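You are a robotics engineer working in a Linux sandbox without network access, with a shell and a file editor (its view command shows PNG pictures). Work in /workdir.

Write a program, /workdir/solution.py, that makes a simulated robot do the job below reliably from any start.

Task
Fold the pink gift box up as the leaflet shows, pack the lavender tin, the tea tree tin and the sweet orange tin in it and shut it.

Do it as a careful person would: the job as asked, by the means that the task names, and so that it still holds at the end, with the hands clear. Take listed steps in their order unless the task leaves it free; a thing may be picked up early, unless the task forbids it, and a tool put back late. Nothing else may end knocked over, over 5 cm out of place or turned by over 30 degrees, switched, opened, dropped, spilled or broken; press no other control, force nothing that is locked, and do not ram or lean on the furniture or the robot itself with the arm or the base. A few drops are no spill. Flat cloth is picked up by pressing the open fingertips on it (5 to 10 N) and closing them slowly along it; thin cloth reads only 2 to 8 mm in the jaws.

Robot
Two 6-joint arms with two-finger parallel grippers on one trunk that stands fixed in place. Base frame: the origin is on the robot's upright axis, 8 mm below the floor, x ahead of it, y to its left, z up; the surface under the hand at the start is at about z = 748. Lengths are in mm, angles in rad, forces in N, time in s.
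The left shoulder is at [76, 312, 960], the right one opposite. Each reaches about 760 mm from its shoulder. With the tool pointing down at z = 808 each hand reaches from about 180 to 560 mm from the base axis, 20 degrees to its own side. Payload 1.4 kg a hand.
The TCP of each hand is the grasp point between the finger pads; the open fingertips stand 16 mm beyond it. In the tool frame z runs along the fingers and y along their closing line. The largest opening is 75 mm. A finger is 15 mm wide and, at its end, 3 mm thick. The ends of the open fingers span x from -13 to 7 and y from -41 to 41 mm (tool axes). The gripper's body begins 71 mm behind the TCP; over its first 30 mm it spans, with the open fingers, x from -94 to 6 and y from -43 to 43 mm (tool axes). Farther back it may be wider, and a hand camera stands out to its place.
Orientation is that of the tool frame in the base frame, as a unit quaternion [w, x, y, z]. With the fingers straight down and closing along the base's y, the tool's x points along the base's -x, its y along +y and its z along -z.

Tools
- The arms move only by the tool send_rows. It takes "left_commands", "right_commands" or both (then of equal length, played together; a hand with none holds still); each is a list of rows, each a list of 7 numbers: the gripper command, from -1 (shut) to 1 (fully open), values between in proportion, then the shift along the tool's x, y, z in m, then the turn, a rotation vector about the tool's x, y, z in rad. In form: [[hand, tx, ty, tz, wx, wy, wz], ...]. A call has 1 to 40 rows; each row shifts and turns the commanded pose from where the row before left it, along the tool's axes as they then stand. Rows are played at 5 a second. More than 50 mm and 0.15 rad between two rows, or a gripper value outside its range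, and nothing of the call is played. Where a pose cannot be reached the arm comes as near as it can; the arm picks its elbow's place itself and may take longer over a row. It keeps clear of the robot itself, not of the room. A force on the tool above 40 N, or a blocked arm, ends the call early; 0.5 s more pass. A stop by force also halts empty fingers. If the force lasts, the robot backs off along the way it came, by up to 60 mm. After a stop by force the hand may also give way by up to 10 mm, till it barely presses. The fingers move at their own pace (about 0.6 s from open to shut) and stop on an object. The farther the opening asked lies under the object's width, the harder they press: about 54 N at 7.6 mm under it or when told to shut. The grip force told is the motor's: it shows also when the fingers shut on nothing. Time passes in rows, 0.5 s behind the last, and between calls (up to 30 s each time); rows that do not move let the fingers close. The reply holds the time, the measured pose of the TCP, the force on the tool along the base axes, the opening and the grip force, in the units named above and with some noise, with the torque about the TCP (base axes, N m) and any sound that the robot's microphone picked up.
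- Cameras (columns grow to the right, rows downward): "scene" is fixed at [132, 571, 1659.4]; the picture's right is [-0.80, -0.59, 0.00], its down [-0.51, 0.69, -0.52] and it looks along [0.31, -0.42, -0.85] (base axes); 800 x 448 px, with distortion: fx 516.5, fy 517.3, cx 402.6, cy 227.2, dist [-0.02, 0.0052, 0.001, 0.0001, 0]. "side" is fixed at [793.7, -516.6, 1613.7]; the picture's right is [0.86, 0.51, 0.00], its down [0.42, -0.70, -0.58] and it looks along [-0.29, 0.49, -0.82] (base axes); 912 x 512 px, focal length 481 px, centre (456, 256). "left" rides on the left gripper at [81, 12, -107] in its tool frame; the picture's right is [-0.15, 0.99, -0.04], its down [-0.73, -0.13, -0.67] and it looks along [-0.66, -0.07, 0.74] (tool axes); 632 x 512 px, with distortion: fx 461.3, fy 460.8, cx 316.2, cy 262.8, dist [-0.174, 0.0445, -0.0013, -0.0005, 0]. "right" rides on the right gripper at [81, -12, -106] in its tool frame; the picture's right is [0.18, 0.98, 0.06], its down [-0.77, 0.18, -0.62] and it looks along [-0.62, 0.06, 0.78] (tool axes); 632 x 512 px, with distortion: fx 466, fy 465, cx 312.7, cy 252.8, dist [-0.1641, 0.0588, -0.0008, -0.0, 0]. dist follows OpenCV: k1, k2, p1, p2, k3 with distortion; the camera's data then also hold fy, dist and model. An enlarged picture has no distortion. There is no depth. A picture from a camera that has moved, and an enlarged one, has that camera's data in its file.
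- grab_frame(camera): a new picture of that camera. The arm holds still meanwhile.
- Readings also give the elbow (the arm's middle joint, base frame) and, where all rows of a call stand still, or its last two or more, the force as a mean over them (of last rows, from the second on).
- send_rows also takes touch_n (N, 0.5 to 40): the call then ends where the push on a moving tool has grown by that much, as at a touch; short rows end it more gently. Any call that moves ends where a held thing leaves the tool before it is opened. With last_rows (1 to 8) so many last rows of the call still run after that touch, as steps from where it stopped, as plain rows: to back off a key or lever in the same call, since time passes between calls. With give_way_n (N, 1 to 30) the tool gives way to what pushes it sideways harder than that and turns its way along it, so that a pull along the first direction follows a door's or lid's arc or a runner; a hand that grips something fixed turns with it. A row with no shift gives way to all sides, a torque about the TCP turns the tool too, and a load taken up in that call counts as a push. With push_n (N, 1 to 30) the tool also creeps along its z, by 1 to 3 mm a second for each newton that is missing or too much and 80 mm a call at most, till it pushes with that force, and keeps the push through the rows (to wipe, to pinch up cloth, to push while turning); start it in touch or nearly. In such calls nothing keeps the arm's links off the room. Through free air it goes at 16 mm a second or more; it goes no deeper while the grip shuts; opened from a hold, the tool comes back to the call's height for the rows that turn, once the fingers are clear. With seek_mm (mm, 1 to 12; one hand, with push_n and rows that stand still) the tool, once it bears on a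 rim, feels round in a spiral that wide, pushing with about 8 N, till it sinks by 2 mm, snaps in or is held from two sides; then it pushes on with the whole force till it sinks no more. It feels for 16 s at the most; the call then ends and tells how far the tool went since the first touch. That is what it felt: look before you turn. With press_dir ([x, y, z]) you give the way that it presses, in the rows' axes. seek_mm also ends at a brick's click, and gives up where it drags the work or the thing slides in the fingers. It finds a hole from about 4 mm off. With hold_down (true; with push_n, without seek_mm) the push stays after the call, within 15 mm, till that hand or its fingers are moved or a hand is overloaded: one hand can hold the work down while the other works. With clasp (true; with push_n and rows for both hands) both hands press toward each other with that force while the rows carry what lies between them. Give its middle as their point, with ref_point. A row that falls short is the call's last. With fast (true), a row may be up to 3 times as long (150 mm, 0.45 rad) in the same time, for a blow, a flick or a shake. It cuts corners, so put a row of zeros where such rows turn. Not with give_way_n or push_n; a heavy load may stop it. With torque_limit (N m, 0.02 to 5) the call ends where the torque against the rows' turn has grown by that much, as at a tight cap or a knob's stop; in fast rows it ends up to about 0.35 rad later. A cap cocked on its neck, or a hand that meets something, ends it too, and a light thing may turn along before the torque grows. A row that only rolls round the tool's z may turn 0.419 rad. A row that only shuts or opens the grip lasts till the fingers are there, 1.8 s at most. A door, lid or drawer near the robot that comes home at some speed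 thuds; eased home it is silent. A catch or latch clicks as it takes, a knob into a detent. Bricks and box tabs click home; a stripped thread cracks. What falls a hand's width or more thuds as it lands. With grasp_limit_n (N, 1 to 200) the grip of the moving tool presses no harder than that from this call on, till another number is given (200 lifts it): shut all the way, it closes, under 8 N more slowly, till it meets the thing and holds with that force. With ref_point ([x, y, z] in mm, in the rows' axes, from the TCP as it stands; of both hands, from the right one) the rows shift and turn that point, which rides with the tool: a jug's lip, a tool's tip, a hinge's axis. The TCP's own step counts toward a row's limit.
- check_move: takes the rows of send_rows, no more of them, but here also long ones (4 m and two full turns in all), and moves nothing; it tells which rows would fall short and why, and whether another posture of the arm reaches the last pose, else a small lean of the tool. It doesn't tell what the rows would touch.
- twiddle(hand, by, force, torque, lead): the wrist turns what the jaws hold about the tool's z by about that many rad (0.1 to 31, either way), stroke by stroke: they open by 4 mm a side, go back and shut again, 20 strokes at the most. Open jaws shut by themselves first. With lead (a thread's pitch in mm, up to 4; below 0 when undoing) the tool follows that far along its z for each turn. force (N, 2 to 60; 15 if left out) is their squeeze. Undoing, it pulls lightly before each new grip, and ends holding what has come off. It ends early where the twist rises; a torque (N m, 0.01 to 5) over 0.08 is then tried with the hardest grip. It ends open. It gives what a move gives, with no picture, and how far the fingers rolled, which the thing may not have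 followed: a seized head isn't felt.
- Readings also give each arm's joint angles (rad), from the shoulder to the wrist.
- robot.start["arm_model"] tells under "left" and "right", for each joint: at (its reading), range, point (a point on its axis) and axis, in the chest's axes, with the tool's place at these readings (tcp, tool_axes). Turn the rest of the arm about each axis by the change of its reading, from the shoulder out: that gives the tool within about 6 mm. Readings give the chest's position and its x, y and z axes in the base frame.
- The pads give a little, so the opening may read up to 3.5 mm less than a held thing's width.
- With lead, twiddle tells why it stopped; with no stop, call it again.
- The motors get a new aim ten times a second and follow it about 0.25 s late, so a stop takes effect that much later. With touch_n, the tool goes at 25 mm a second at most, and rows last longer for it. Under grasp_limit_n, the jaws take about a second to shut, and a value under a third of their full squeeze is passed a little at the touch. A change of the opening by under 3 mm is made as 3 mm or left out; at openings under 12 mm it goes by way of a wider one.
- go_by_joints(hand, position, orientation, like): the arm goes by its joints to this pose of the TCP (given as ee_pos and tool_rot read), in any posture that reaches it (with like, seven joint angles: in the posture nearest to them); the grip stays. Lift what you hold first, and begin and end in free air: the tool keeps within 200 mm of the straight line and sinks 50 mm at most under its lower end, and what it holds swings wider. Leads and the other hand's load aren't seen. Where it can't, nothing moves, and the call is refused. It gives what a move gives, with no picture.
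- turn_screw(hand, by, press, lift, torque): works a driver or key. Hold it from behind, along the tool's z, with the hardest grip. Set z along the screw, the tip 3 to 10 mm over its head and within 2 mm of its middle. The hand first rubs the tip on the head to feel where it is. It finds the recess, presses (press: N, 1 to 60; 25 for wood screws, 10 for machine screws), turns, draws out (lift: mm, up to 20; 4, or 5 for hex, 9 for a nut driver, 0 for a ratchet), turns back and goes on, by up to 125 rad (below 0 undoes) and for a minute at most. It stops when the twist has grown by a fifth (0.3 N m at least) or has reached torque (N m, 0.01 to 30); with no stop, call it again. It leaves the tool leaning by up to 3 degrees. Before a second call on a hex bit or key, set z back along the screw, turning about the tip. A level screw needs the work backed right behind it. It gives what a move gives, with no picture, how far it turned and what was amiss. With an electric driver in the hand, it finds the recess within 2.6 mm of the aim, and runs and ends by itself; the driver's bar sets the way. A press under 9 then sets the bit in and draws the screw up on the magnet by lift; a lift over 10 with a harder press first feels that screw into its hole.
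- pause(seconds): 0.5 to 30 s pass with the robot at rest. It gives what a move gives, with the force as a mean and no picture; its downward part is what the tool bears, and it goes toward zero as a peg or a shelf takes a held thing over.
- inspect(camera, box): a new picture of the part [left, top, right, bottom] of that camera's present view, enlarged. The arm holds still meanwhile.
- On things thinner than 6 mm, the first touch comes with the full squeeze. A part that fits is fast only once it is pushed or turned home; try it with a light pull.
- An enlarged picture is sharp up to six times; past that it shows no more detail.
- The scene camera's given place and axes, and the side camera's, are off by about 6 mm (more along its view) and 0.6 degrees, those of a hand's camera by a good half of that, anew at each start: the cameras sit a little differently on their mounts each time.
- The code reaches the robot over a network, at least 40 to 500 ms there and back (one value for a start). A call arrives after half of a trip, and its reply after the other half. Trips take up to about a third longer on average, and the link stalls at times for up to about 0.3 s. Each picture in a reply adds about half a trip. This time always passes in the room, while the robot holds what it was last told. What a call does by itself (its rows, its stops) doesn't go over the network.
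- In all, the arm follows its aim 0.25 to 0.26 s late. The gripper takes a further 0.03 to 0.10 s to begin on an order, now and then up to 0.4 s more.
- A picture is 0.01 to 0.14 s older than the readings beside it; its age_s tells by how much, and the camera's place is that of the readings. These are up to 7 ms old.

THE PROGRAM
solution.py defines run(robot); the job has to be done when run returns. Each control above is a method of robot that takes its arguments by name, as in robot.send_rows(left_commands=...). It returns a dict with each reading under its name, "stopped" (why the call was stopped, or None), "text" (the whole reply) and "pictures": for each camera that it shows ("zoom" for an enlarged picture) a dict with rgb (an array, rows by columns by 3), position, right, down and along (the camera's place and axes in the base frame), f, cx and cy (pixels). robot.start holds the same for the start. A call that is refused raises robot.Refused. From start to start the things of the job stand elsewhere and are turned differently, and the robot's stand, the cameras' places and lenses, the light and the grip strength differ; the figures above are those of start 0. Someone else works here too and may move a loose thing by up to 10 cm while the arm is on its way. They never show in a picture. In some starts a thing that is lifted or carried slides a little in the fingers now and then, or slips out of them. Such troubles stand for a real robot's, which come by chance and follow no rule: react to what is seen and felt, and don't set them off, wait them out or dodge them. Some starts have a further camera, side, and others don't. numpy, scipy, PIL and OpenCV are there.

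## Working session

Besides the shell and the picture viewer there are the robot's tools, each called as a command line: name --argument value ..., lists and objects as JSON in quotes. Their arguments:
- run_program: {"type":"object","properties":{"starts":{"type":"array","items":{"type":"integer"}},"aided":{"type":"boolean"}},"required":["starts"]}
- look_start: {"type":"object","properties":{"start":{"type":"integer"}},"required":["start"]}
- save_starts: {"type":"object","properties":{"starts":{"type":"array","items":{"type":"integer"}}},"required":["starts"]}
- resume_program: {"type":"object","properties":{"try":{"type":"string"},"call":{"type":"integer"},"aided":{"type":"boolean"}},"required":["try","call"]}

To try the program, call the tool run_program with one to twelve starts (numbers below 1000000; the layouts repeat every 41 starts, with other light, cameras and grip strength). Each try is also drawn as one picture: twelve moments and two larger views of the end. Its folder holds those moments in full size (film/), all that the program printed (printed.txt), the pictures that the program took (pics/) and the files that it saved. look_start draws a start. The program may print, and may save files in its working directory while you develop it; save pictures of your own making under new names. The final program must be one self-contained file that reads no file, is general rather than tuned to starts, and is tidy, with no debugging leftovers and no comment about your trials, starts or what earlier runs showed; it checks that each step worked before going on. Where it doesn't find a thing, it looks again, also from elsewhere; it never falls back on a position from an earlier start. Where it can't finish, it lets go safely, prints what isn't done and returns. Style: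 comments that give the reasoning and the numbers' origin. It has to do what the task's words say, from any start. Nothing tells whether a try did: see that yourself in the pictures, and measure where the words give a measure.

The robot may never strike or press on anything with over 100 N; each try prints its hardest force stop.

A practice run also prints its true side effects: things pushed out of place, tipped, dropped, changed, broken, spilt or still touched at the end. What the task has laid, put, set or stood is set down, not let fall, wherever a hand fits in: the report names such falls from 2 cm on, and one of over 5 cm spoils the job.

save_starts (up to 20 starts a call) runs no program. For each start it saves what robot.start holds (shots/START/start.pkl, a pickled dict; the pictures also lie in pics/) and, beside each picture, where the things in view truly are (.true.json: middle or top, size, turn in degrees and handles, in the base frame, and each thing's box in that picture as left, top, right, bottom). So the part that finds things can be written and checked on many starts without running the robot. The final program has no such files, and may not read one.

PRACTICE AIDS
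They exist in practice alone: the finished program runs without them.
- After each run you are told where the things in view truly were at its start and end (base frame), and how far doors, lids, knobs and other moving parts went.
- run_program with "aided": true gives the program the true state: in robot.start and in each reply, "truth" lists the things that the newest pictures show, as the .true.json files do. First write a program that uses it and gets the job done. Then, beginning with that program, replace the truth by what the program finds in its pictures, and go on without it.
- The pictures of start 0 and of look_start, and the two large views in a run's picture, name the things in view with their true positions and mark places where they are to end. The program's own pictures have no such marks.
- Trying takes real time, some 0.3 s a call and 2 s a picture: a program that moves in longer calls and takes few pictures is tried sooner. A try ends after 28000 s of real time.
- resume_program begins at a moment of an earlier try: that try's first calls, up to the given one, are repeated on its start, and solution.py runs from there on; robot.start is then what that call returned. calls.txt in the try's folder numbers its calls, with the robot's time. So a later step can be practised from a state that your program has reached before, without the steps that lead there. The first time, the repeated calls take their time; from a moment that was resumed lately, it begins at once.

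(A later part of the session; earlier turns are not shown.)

```bash
cd /workdir && wc -l src/*.py && ls dev runs | tail -80
```

```text
   127 src/10_kin.py
   118 src/20_box.py
   269 src/30_world.py
   230 src/35_edges.py
   100 src/37_table.py
   217 src/40_arm.py
   237 src/50_plan.py
   159 src/55_look.py
   135 src/60_fold.py
   122 src/65_push.py
   170 src/70_front.py
   153 src/75_carry.py
   147 src/78_tins.py
   210 src/80_lid.py
   165 src/90_main.py
  2559 total
055_start3
056_start3
057_start3
058_start3
059_start3
060_start3
061_start3
062_start3
063_start3
064_start3
065_start3
066_start3
067_start3
068_start3
069_start3
070_start3
071_start3
072_start3
073_start9
074_start9
075_start0
075_start12
075_start17
075_start18
075_start2
075_start4
076_start3
077_start3
078_start2
078_start4
078_start9
079_start2
080_start2
081_start2
082_start2
083_start2
084_start2
085_start2
086_start2
087_start2
088_start2
089_start4
090_start4
091_start4
092_start4
093_start4
094_start0
094_start1
094_start12
094_start13
094_start14
094_start17
094_start18
094_start5
095_start10
095_start11
095_start15
095_start16
095_start17
095_start41
095_start46
095_start53
095_start59
095_start6
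095_start7
095_start8
096_start7
097_start7
098_start10
098_start17
098_start19
098_start2
098_start3
098_start4
098_start41
098_start42
098_start48
098_start53
098_start6
098_start9
```

```bash
cd /workdir && cat src/80_lid.py
```

```text
LID_MOMENT = 190.0      # N mm, from pushing the lid over
LID_SPAN = 50.0         # mm between the fingers that stand on the lid
TUCK = 4.8              # N bend the flap far enough in to pass the front wall
SHUT = {"back": (88, 3), "lid": (90, 10), "flap": (88, 0), "wing+": (90, 0), "wing-": (90, 0),
        "back ear+": (90, 0), "back ear-": (90, 0)}
AJAR = {"back": (50, 8), "lid": (35, 20), "flap": (60, 20)}


def lift_way(arm, along, roll, pitch, backs):
    """The way of a hand that pinches the flap and so raises the lid and the back wall."""
    panel = PANELS["flap"]
    spot = panel.pivot + 24 * panel.outward + along * X
    axes = about(2, pitch) @ frame(-panel.outward, roll * X)
    poses = [arm.belief.panel_pose("flap", dict(back=back, lid=min(0.6 * back, rad(10)))) for back in backs]
    return Way(arm, [(R @ spot + t, R @ axes) for R, t in poses], np.outer(np.minimum(6 * backs, 1.5), Z),
               10 * abs(pitch), 30.0)


def lift_back(rig):
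    belief = rig.belief
    backs = np.linspace(belief.angles()["back"], rad(40), 16)
    choices = list(itertools.product(rig.arms.values(), (-30, 0, 30), (1, -1), rad([-30, -15, 0, 15, 30])))
    ways = [lift_way(*choice, backs[::3]) for choice in choices]
    spots = grid((-55, -28, 0, 28, 55), (-15, 0, 15))
    score, number, spot, axes = plan_pair(rig, ways, spots, 0.02 * np.abs(spots[:, 0]) - 0.1 * spots[:, 1],
                                          belief.card())
    yield score
    arm = ways[number].arm
    park(rig, arm)
    hold(rig, rig.other(arm), spot, axes, 16)
    come_over(rig, arm, ways[number].tips[0], ways[number].axes[0], 30.0)
    glance(rig, arm)
    way = lift_way(*choices[number], np.r_[backs, [backs[-1]] * 12, np.linspace(backs[-1], sprung(backs[-1]), 8)])
    sink(rig, arm, way.tips[0], way.axes[0])
    belief.doubt(["back", "lid", "flap"], [8, 3, 6])
    shut(rig, arm, 20)
    follow(rig, way)
    rig.move(arm, [arm.goal], np.zeros(3), 30.0)
    belief.expect("back", sprung(backs[-1]), 8)
    park(rig, arm)
    let_go(rig, rig.other(arm))


def lid_way(arm, along, roll, pitch, lean, stages, opening=0.0):
    """The way of a hand that pushes the back wall upright and the lid over and down.

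    Each stage gives the back wall's angle, the lid's, and the share of the push that is due.
    """
    hand, wall, lid, steps = Straddle(arm, "back", along, roll, pitch), LID_Y - WALL_Y, FLAP_Y - LID_Y, []
    for back, bend, share in stages:
        # The lid's front edge lies on the finger's back at first, later its face on the fingertip.
        out, lever = np.exp(1j * (back + bend)), np.interp(back + bend, [1.3, 1.9], [lid - 18, LID_SPAN + 18])
        edge = wall * np.exp(1j * back) + (lid - 1j * SKIN) * out
        slope = max(back + bend, np.pi / 2 + lean + 0.17)
        tip = edge - (lid - lever) * np.exp(1j * slope) + 3.1 * np.exp(1j * lean) - 12 * min(share, 0)
        push = (max(share, 0) * np.interp(bend, [0.2, 0.4], [PANELS["back"].moment / (lever + wall), LID_MOMENT / lever])
                * (1j - np.interp(back + bend, [0.3, 1.2], [1.0, 0.2])) * out)
        steps.append((hand.pose(tip, lean, opening / 2), hand.force(-push.real, -push.imag)))
    return Way(arm, *zip(*steps), 15 * abs(pitch) + 0.03 * abs(along), opening)


def tuck_way(arm, along, axes, stages):
    """The way of a fingertip that pushes the flap in; stages give the lid's angle, the flap's and the push."""
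    belief, steps = arm.belief, []
    for lid, flap, force in stages:
        R, t = belief.panel_pose("flap", dict(back=rad(89), lid=lid, flap=flap))
        corner = axes @ (np.clip(3 * R[:, 2] @ axes, -1, 1) * [7, 3.1, 0])
        tip = R @ [along, FLAP_Y + 29, -SKIN] + t - corner
        tip[2] = max(tip[2], belief.table() + TOP_Y - WALL_Y + 6 + standing(axes)[2])
        # Square to the flap, the push would drive the lid down; friction lets it point higher.
        steps.append(((tip, axes), force * (R[:, 2] - np.interp(flap, rad([85, 106]), [0.45, 0.15]) * R[:, 1])))
    return Way(arm, *zip(*steps))


def press_way(arm, along, roll, pitch, stages):
    """The way of a hand that stands square on the lid; stages give its angle and the push ahead and down.

    The finger by the crease pins the box to the table, and the other one gives the lid the hand's angle.
    """
    hand, middle = Straddle(arm, "back", along, roll, pitch), 15 + LID_SPAN / 2 - 1j * SKIN
    poses = [hand.pose(1j * (LID_Y - WALL_Y + middle * np.exp(1j * lid)), lid - np.pi / 2) for lid, _, _ in stages]
    return Way(arm, poses, [hand.force(*push) for _, *push in stages], 15 * abs(pitch) + 0.03 * abs(along), LID_SPAN)


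def follow_both(rig, *ways):
    rig.play({way.arm: way.arm.steps(way.arm.joints(way.tips, way.axes)[0], way.forces) for way in ways})


def up_and_over(belief, last):
    """Stages that take the lid from where it rests to this angle on the upright back wall."""
    back, lid = belief.angles()["back"], belief.angles()["lid"]
    bent = max(lid, rad(10))
    return ([(back, lid, share) for share in (-1, -0.3, 0)]
            + [(angle, bent, min(0.5 + angle - back, 1)) for angle in np.arange(back, np.pi / 2, 0.07)]
            + [(np.pi / 2, angle, 1) for angle in np.r_[bent:last:0.07, max(bent, last)]])


def raise_back(rig):
    belief = rig.belief
    stages = up_and_over(belief, 0)
    stages += stages[-1:] * 12 + [(rad(a), rad(6), (a - 46) / 80) for a in range(88, 30, -4)]
    choices = list(itertools.product(rig.arms.values(), (-30, 0, 30), (1, -1), rad([-30, -15, 0, 15, 30]),
                                     rad([-35, -20])))
    ways = [lid_way(*choice, stages[::4]) for choice in choices]
    card = np.r_[belief.card(), belief.card(carried("lid"), dict(back=np.pi / 2, lid=rad(15)))]
    spots = grid((-55, -28, 0, 28, 55), (-20, -5))
    score, number, spot, axes = plan_pair(rig, ways, spots, 0.05 * np.abs(spots[:, 0]), card)
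    yield score
    arm = ways[number].arm
    park(rig, arm)
    hold(rig, rig.other(arm), spot, axes, 16)
    come_over(rig, arm, ways[number].tips[0], ways[number].axes[0])
    glance(rig, arm)
    way = lid_way(*choices[number], stages)
    sink(rig, arm, way.tips[0], way.axes[0])
    belief.doubt(["back", "lid"], [15, 6])
    follow(rig, way)
    belief.expect("back", rad(45), 15)
    park(rig, arm)
    let_go(rig, rig.other(arm))


def lead(arm):
    """How far a fingertip is beyond its goal, towards the back of the box."""
    return (arm.pose()[0] - arm.pose(arm.goal)[0]) @ arm.belief.box_pose()[1][:, 1]


def tuck_flap(rig, choice, along, axes):
    """Bend the flap in with one fingertip while the other hand lowers the lid, until it is behind the wall."""
    arm, finger, flap, lid = choice[0], rig.other(choice[0]), rig.belief.angles()["flap"], rad(58)

    def both(stages):
        """The hand on the lid takes up the tuck, and 3 N more keep the back wall upright."""
        presses = [(lid, push + 1.5 + 2 * share, 6 + 9 * share) for lid, _, push in stages
                   for share in [1 if lid > rad(60) else min(push / TUCK, 1)]]
        follow_both(rig, tuck_way(finger, along, axes, stages), press_way(*choice, presses))

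    before, more = lead(arm), 0.0
    follow_both(rig, press_way(*choice, np.linspace((rad(50), 1.5, 3), (lid, 1.5, 6), 5)))
    rig.travel(finger, finger.line([(tuck_way(finger, along, axes, [(lid, flap - 0.25, 0)]).tips[0], axes)]))
    path = np.r_[np.linspace((lid, flap - 0.1), (lid, rad(108)), 12), np.linspace((lid, rad(108)), rad([72, 106]), 6)]
    for part in path.reshape(-1, 3, 2):
        both(np.c_[part, np.interp(part[:, 1], [flap - 0.05, flap + 0.05, rad(106)], [0, 2.5 + more, TUCK + more])])
        # The arm gives 5 mm a newton, and a flap that is bent too far no longer holds the lid.
        more = np.clip(more - 0.15 * (lead(finger) - lead(arm) + before), -2.5, 3)
    both([(rad(75), rad(105), TUCK + more), (rad(77), rad(95), 3), (rad(79), rad(85), 0), (rad(80), rad(55), 0)])


def level_lid(rig, choice, first):
    """Turn the lid down till it lies level: nothing stops it there, and only the flap's friction holds it."""
    follow_both(rig, press_way(*choice, np.linspace((first, 3.5, 15), (rad(91), 3.5, 15), 8)))
    rig.wait(5)
    let_go(rig, choice[0])


def lid_choices(rig):
    return list(itertools.product(rig.arms.values(), (-30, 0, 30), (1, -1), rad([-30, -15, 0, 15, 30])))


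def close_lid(rig):
    belief, choices, lean = rig.belief, lid_choices(rig), rad(-40)
    over, back = up_and_over(belief, np.pi / 2 + lean), belief.box_pose()[1] @ Y
    ways = [lid_way(*choice, lean, over[::4], LID_SPAN) + press_way(*choice, [(rad(60), 9, 15), (rad(80), 9, 15)])
            for choice in choices]
    card = np.concatenate([belief.card(carried("lid"), dict(back=np.pi / 2, lid=rad(a))) for a in (0, 20, 35, 50)])
    spots = grid((-50, -25, 0, 25, 50), [3.6 - WALL_Y]) + (TOP_Y - WALL_Y + 1) * Z
    score, number, spot, axes = plan_pair(rig, ways, spots, 0.1 * np.abs(spots[:, 0]), card,
                                          [(0 * Z, -11 * Z), (12 * back + 30 * Z, TUCK * back)])
    yield score
    choice, arm = choices[number], ways[number].arm
    holder = rig.other(arm)
    park(rig, arm)
    hold(rig, holder, spot, axes, 11)       # pressed harder, it slips off the narrow top of the wall
    come_over(rig, arm, ways[number].tips[0], ways[number].axes[0], LID_SPAN)
    glance(rig, arm)
    way = lid_way(*choice, lean, over, LID_SPAN)
    sink(rig, arm, way.tips[0], way.axes[0])
    belief.outcomes = [SHUT, AJAR]
    follow(rig, way, counter=1.0)
    rig.move(holder, [holder.goal] * 3, np.outer([0.6, 0.25, 0], holder.force))
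    tip = holder.pose(holder.goal)[0]
    rig.travel(holder, holder.line([(tip + 6 * Z - 5 * back, axes), (tip + 12 * Z - 35 * back, axes)]))
    tuck_flap(rig, choice, spot[0], axes)
    park(rig, holder)
    level_lid(rig, choice, rad(80))


def lid_slope(belief):
    """How far the lid has come over from standing upright."""
    return belief.angles()["back"] + belief.angles()["lid"] - np.pi / 2


def press_lid(rig):
    """Take a lid whose flap is in the rest of the way down."""
    choices, first = lid_choices(rig), lid_slope(rig.belief)
    stages = [(first, 0, 0), (first, 1, 5), (first, 2, 10), (first, 3.5, 15)]
    ways = [press_way(*choice, stages) for choice in choices]
    scores = [worth(way.room()[0].min()) - way.price for way in ways]
    yield max(scores)
    choice, way = choices[np.argmax(scores)], ways[np.argmax(scores)]
    park(rig, rig.other(way.arm))
    come_over(rig, way.arm, way.tips[0], way.axes[0], LID_SPAN)
    glance(rig, way.arm)
    way = press_way(*choice, stages)
    sink(rig, way.arm, way.tips[0] + 5 * Z, way.axes[0])
    rig.belief.outcomes = [SHUT, AJAR]
    follow_both(rig, way)
    level_lid(rig, choice, first)
```

```bash
cd /workdir && cat src/90_main.py src/70_front.py
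```

```text
# ---------------------------------------------------------------------------
# The job
# ---------------------------------------------------------------------------

def lift_off(rig, arm):
    """Take the push off a hand, set down any tin that it holds, open it and lift it."""
    tip, axes = arm.pose()
    arm.goal, arm.bearing = arm.q + arm.slack(), 0.0
    rig.move(arm, [arm.goal] * 3, np.outer([0.6, 0.25, 0], arm.force))
    if arm.squeeze > 20 and abs(arm.opening - 2 * TIN_RADIUS) < 5:
        rig.move(arm, arm.line([(np.r_[tip[:2], rig.belief.table() + 5], axes)], 6))
        arm.goal = arm.q + arm.slack()
    if arm.opening > EMPTY:
        rig.move(arm, [arm.goal] * 2, None, [arm.grip, min(arm.opening + 45, FULL_OPENING)])
    try:
        rise(rig, arm)
    except Failed:          # the shoulder and the elbow can always lift the hand
        rig.move(arm, arm.swing(arm.goal - [0, 0.3, 0.15, 0, 0, 0]), np.zeros(3))


def withdraw(rig, trouble):
    """Take both hands up, the one that holds the box down last; one that is hemmed in waits its turn."""
    print("Backing off:", trouble)
    P("TROUBLE", trouble, [f.name for f in traceback.extract_tb(trouble.__traceback__)])  # DEV
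    for arm in rig.arms.values():           # so that the next try goes about it differently
        arm.shunned.append(arm.aim)
    down = sorted(rig.arms.values(), key=lambda arm: arm.opening < EMPTY)
    for arm in 3 * down:
        if arm in down:
            try:
                lift_off(rig, arm)
                down.remove(arm)
            except Failed:
                rig.anchor(arm)
    rig.belief.nudged(15.0)


def attempt(rig, step, *details):
    """Try a step once, and see what has come of it."""
    try:
        make_room(rig, lambda: step(rig, *details))
        perform(step(rig, *details))
        for arm in rig.arms.values():
            arm.shunned = []
    except (Failed, rig.robot.Refused) as trouble:
        withdraw(rig, trouble)
    for arm in rig.arms.values():
        if arm.adrift:
            rig.anchor(arm)
    rig.belief.nudged(3.0)
    rig.belief.doubt([name for name, spread in rig.belief.spreads().items() if 0 < spread < rad(3)], 1.5)
    observe(rig)


def achieve(rig, done, step, *details, tries=4):
    for _ in range(tries):
        if done():
            return
        attempt(rig, step, *details)
    if not done():
        raise Failed(f"{tries} tries did not do it")


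def stands(rig, name, degrees):
    return lambda: rig.belief.angles()[name] > rad(degrees)


def fold_up(rig, name, fold, least):
    """Fold a panel over to `fold` degrees, or farther if it then springs back to under `least`."""
    short, misses = 0.0, 0      # what is let pass once further strokes gain little; strokes that slipped
    for stroke in itertools.count():
        before = np.degrees(rig.belief.angles()[name])
        if before > least - short:
            return
        if stroke == 10:
            raise Failed(f"the {name} does not stay up")
        attempt(rig, raise_panel, name, rad(min(fold, 175)), misses)
        after = np.degrees(rig.belief.angles()[name])
        short += 2.5 * (before > least - 10)
        misses += after < min(before + 8, least - 10)
        if before > 20:
            fold += np.clip((least + 4 - after) / 0.64, 0, 10)


def fold_sides(rig):
    for name in sorted(("side+", "side-"), key=lambda name: -next(raise_panel(rig, name, 0))):
        fold_up(rig, name, 163, 86)


def fold_ears(rig):
    for name in ("front ear+", "front ear-", "back ear+", "back ear-"):
        achieve(rig, stands(rig, name, 76), fold_ear, name)


def fold_front(rig):
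    achieve(rig, lambda: inner_height(rig.belief) > 11 or front_stands(rig.belief), raise_panel, "inner", rad(50))
    for tried in range(7):
        attempt(rig, roll_front)
        if front_stands(rig.belief):
            attempt(rig, press_front)
        if front_stands(rig.belief) and (rig.clicked or tried > 1):
            return
    raise Failed("the front's tabs do not click home")


def fold_lid(rig):
    fold_up(rig, "wing+", 156, 84)
    fold_up(rig, "wing-", 156, 84)
    fold_up(rig, "flap", 121, 58)


def fold_back(rig):
    achieve(rig, stands(rig, "back", 9), lift_back)
    achieve(rig, stands(rig, "back", 33), raise_back)


def pack_tins(rig):
    for name in 2 * list(TIN_RINGS):        # the second round makes sure that all are still there
        for tried in range(9):
            locate_tin(rig, name)
            # A tin that has only fallen into the box is taken up and set down, if that can be done.
            if packed(rig.belief, name) and (name in rig.set_down or tried > 4):
                rig.set_down.add(name)
                break
            attempt(rig, pack_tin, name, tried < 3)
        else:
            raise Failed(f"the {name} does not get into the box")


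def shut_box(rig):
    for _ in range(6):
        attempt(rig, press_lid if lid_slope(rig.belief) > rad(70) else close_lid)
        if lid_slope(rig.belief) > rad(86):
            return
    raise Failed("the lid does not stay shut")


STAGES = [("finding the things", survey), ("folding the sides up", fold_sides), ("folding the ears in", fold_ears),
          ("rolling the front wall in", fold_front), ("folding the lid's wings and flap", fold_lid),
          ("raising the back wall", fold_back), ("packing the tins", pack_tins), ("shutting the lid", shut_box)]


def work(rig, stages):
    """Go through the stages, taking one up again after a setback; returns those that are not done."""
    setbacks = 0
    while stages and setbacks < 3:
        try:
            if setbacks and rig.belief.clutter:
                observe(rig)
            stages[0][1](rig)
            stages = stages[1:]
        except (Failed, rig.robot.Refused) as trouble:
            setbacks += 1
            withdraw(rig, trouble)
    for arm in rig.arms.values():
        with contextlib.suppress(Failed, rig.robot.Refused):
            park(rig, arm)
    return [name for name, _ in stages]


def run(robot):
    undone = work(Rig(robot), STAGES)
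    print("Not done: " + ", ".join(undone) if undone else "The box is folded, packed and shut.")


def roll_ways(arm, along, roll, pitch):
    """The ways, by phase, of a hand that pushes the front up, over the ears and down inside."""
    hand, angles = Straddle(arm, "front", along, roll, pitch), arm.belief.angles()
    wall, top, inner = TOP_Y - WALL_Y, INNER_Y - TOP_Y, Straddle(arm, "inner", along, roll).depth
    front, strip, bend = (angles[name] for name in carried("front"))
    lean, upright, jaws, phases = rad(-27), rad(89), 21.0, {}

    def add(place, lean, opening, push):
        """The inner finger's tip is at the place."""
        phases.setdefault(phase, []).append(
            (hand.pose(place, lean, opening / 2), hand.force(-push.real, -push.imag), opening))

    def under(edge):
        """Where the fingertip is when the edge lies on the finger's back."""
        reach = min(15, edge.imag - 4)
        return edge + (3.1 + 0.175 * reach - 1j * reach) * np.exp(1j * lean)

    def on_inner(lever, *folds):
        """A place on the inner wall's outer face, that far from its crease."""
        return np.exp(1j * np.cumsum(folds)) @ [wall, top, lever - 1j * SKIN]

    def comb(heights, force):
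        """The jaws go down over the wall, one finger on either side."""
        for height in heights:
            back = lean * np.interp(height, [24, 44], [0, 1])
            down = force * np.interp(height, [20, 30, 42, 50, 56], [0.3, 0.85, 1, 0.85, 0.23])
            add(SKIN - jaws * np.cos(back) + 1j * height, back, jaws, 0.25 * down - 3.3 - 1j * down)

    if front < rad(35):
        # The lowest crease has the longest lever, so the whole front rises until it meets the sides.
        phase, edge = "raise", on_inner(inner + 1j * SKIN, front, strip, bend)
        for aside, force in ((10, 0), (3, 0), (0, -3), (0, -6)):
            add(under(edge) + aside, lean, 0, force + 0j)
        for angle in np.r_[np.linspace(np.angle(edge), rad(100), 17)[1:], [rad(100)] * 5]:
            out = np.exp(1j * angle)
            add(under(np.interp(angle, [min(np.angle(edge), 0.9), 1], [abs(edge), min(abs(edge), inner + 49)]) * out),
                lean, 0, (2.5j - np.clip(3 / np.tan(angle + 0.2), 1, 6)) * out)
        front = sprung(upright)
        for angle in np.linspace(upright - 0.2, front - 0.25, 6):
            add(on_inner(32, angle, strip, bend) + 3, lean, 0, 0j)
    if strip + bend < rad(55):
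        # A fresh crease is stiffer than a folded one, so the top strip's gives only to a hard push close by.
        # Friction would keep the fingertip from sliding there: it is set on anew.
        phase = "set on"
        for angle in np.r_[[front - 0.25] * 3, np.linspace(front - 0.15, upright, 11)]:
            load = np.interp(angle, [front, upright], [0, 1])
            folds = angle, strip + rad(3) * load, bend + rad(5) * load
            add(on_inner(14, *folds) + 3 * np.exp(1j * lean), lean, jaws, 4j * load * np.exp(1j * (sum(folds) - 0.1)))
        phase = "break"
        for down in np.r_[3.5:18:1.5, [18] * 5, 14, 9]:
            load = min(down / 14, 1)
            add(on_inner(14, upright, strip + rad(15) * load, bend + rad(23) * load) + 3 * np.exp(1j * lean),
                lean, jaws, -3 - 0.3 * down - 1j * down)
        phase = "comb"
        comb(np.r_[[56] * 5, 54:20:-2.5], 13)       # eased at first, the wall lets the ears swing back
    elif not front_stands(arm.belief):
        # It has been rolled over before and sprung back: the outer finger brings the wall upright.
        phase = "comb"
        for aside, angle in [(10 + 6j, front)] + [(0, a) for a in np.linspace(front, upright, 10)]:
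            add((wall - 7 - 1j * SKIN) * np.exp(1j * angle) - 40 * np.exp(1j * lean) + aside, lean, 40,
                0j if aside else -4 + 0j)
        comb(np.r_[50:20:-2.5], np.interp(strip + bend, rad([60, 110]), [13, 5]))
    # The tabs now stand on the floor, and only a pinch close to them can slide them over it.
    for height, opening in zip([20, 16, 12] + [9] * 10, [26] + [29] * 5 + [24, 19, 14] + [0] * 4):
        phase = "straddle" if opening > 24 else "pinch"
        add(SKIN - (opening + max(opening, 9)) / 2 + 1j * height + 8 * (not phases), 0, opening,
            -2 - 2j * (opening > 24))
    return {phase: Way(arm, poses, forces, 15 * abs(pitch) + 0.03 * abs(along), np.array(openings))
            for phase, steps in phases.items() for poses, forces, openings in [zip(*steps)]}


def roll(rig, ways):
    """Go through the phases, with a check on the fingertip after each one that matters."""
    higher = 0.0
    for phase, way in ways.items():
        arm = way.arm

        def go(way):
            """Short calls give the ears time to slide aside. Returns by how much the hand ends too high."""
            for first in range(0, len(way.tips), 4):
                follow(rig, way[first:first + 4].shifted(higher * Z), grasp_limit_n=200)
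            return arm.pose()[0][2] - way.tips[-1, 2]

        high = go(way)
        for _ in range(2):
            if phase == "set on" and abs(high - 1) > 3.5:       # the lever has to be right to a quarter
                go(way[::-2])
                higher += 1 - high
                high = go(way)
        if phase == "break" and rig.belief.in_box(arm.pose()[0])[1] < -WALL_Y - 1:
            raise Failed("the top of the front wall does not give")     # to go on would fold the wrong crease
        for _ in range(5):
            if phase == "straddle" and high > 4:                # friction on the wall holds the soft arm up
                shove(rig, arm, [arm.goal] * 2, arm.force - min(0.15 * high, 2.5) * Z)
                high = arm.pose()[0][2] - way.tips[-1, 2]


def caught(top):
    """With the tabs in their slots, the front and all that it holds can stand in one way only."""
    return {name: ({"top": top, "inner": 180 - top}.get(name, 90), int(name == "front"))
            for name in carried("front") + ["front ear+", "front ear-", "side+", "side-"]}


SPRUNG = {"front": (52, 6), "top": (50, 0), "inner": (52, 18)}
RAISED = {"front": (40, 15), "inner": (28, 10)}


def roll_front(rig):
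    belief = rig.belief
    choices = list(itertools.product(rig.arms.values(), (-55, -20, 20, 55), (1, -1), rad([-30, -15, 0, 15, 30])))
    ways = [functools.reduce(Way.__add__, roll_ways(*choice).values()) for choice in choices]
    card = np.r_[belief.card(), belief.card(["inner"], dict(front=np.pi / 2, top=np.pi / 2, inner=0))]
    spots = grid((-55, -28, 0, 28, 55), (8, 22))
    score, number, spot, axes = plan_pair(rig, ways, spots, 0.02 * np.abs(spots[:, 0]), card)
    yield score
    arm = ways[number].arm
    park(rig, arm)
    hold(rig, rig.other(arm), spot, axes, HOLD)
    come_over(rig, arm, ways[number].tips[0], ways[number].axes[0], ways[number].opening[0])
    glance(rig, arm)
    ways = roll_ways(*choices[number])
    first = next(iter(ways.values()))
    sink(rig, arm, first.tips[0], first.axes[0])
    belief.doubt(["front ear+", "front ear-", "side+", "side-"], 3)
    belief.outcomes = [caught(77), SPRUNG, RAISED, {"inner": (30, 15)}]
    rig.clicked &= front_stands(belief)
    roll(rig, ways)
    # Pinched flat, the wall has its tabs over their slots, and the inner pad's friction drags them in.
    # A pull outward gives that pad the greater share.
    rig.move(arm, [arm.goal] * 2, None, 6.9)      # eases the squeeze to about 19 N, which lets the pads slide
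    (tip, axes), outward = arm.pose(), -belief.box_pose()[1] @ Y
    for force, depth in ((12, 0), (18, 0), (22, 1), (25, 2), (27, 3), (29, 4)):
        if not rig.clicked:
            shove(rig, arm, arm.line([(tip - depth * Z, axes)] * 2), force * (0.2 * outward - Z))
    arm.goal = arm.q + arm.slack()
    shove(rig, arm, [arm.goal] * 3, np.outer([0.6, 0.25, 0], arm.force))
    # Should the tabs not have caught, the front needs the whole opening to spring out in.
    (tip, axes), openings = arm.pose(arm.goal), np.linspace(15, FULL_OPENING, 6)
    rig.move(arm, arm.joints(tip + np.outer(openings / 5, outward), axes)[0], None, openings)
    park(rig, arm)
    let_go(rig, rig.other(arm))


def press_front(rig):
    """Push the tabs deeper with the shut fingers, set across the wall's top so that they cannot slip off."""
    belief = rig.belief
    spots = grid((-50, -25, 0, 25, 50), [5.5 - WALL_Y]) + (TOP_Y - WALL_Y + 1.5) * Z
    turns = [belief.box_pose()[1] @ about(1, lean) @ frame(-Z, about(2, twist) @ Y)
             for lean in rad([-15, 0, 15]) for twist in rad([-25, 0, 25, 155, 180, 205])]
    choices = list(itertools.product(rig.arms.values(), spots, turns))
    scores = [worth(leeway(arm, belief.on_panel("floor", spot), axes, -PRESS * Z)[0]) - 60 * (1 + axes[2, 2])
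              for arm, spot, axes in choices]
    yield max(scores)
    arm, spot, axes = choices[np.argmax(scores)]
    park(rig, rig.other(arm))
    hold(rig, arm, spot, axes, 14)
    rig.move(arm, [arm.goal] * 12, np.outer(np.r_[17:PRESS:3, [PRESS] * 9], -Z))
    belief.outcomes = [caught(90), SPRUNG]
    let_go(rig, arm)


def front_stands(belief):
    """Unless the tabs hold it, the front wall springs back to about 50 degrees."""
    return belief.angles()["front"] > rad(80)


def inner_height(belief):
    return belief.on_panel("inner", -163 * Y)[2] - belief.table()
```

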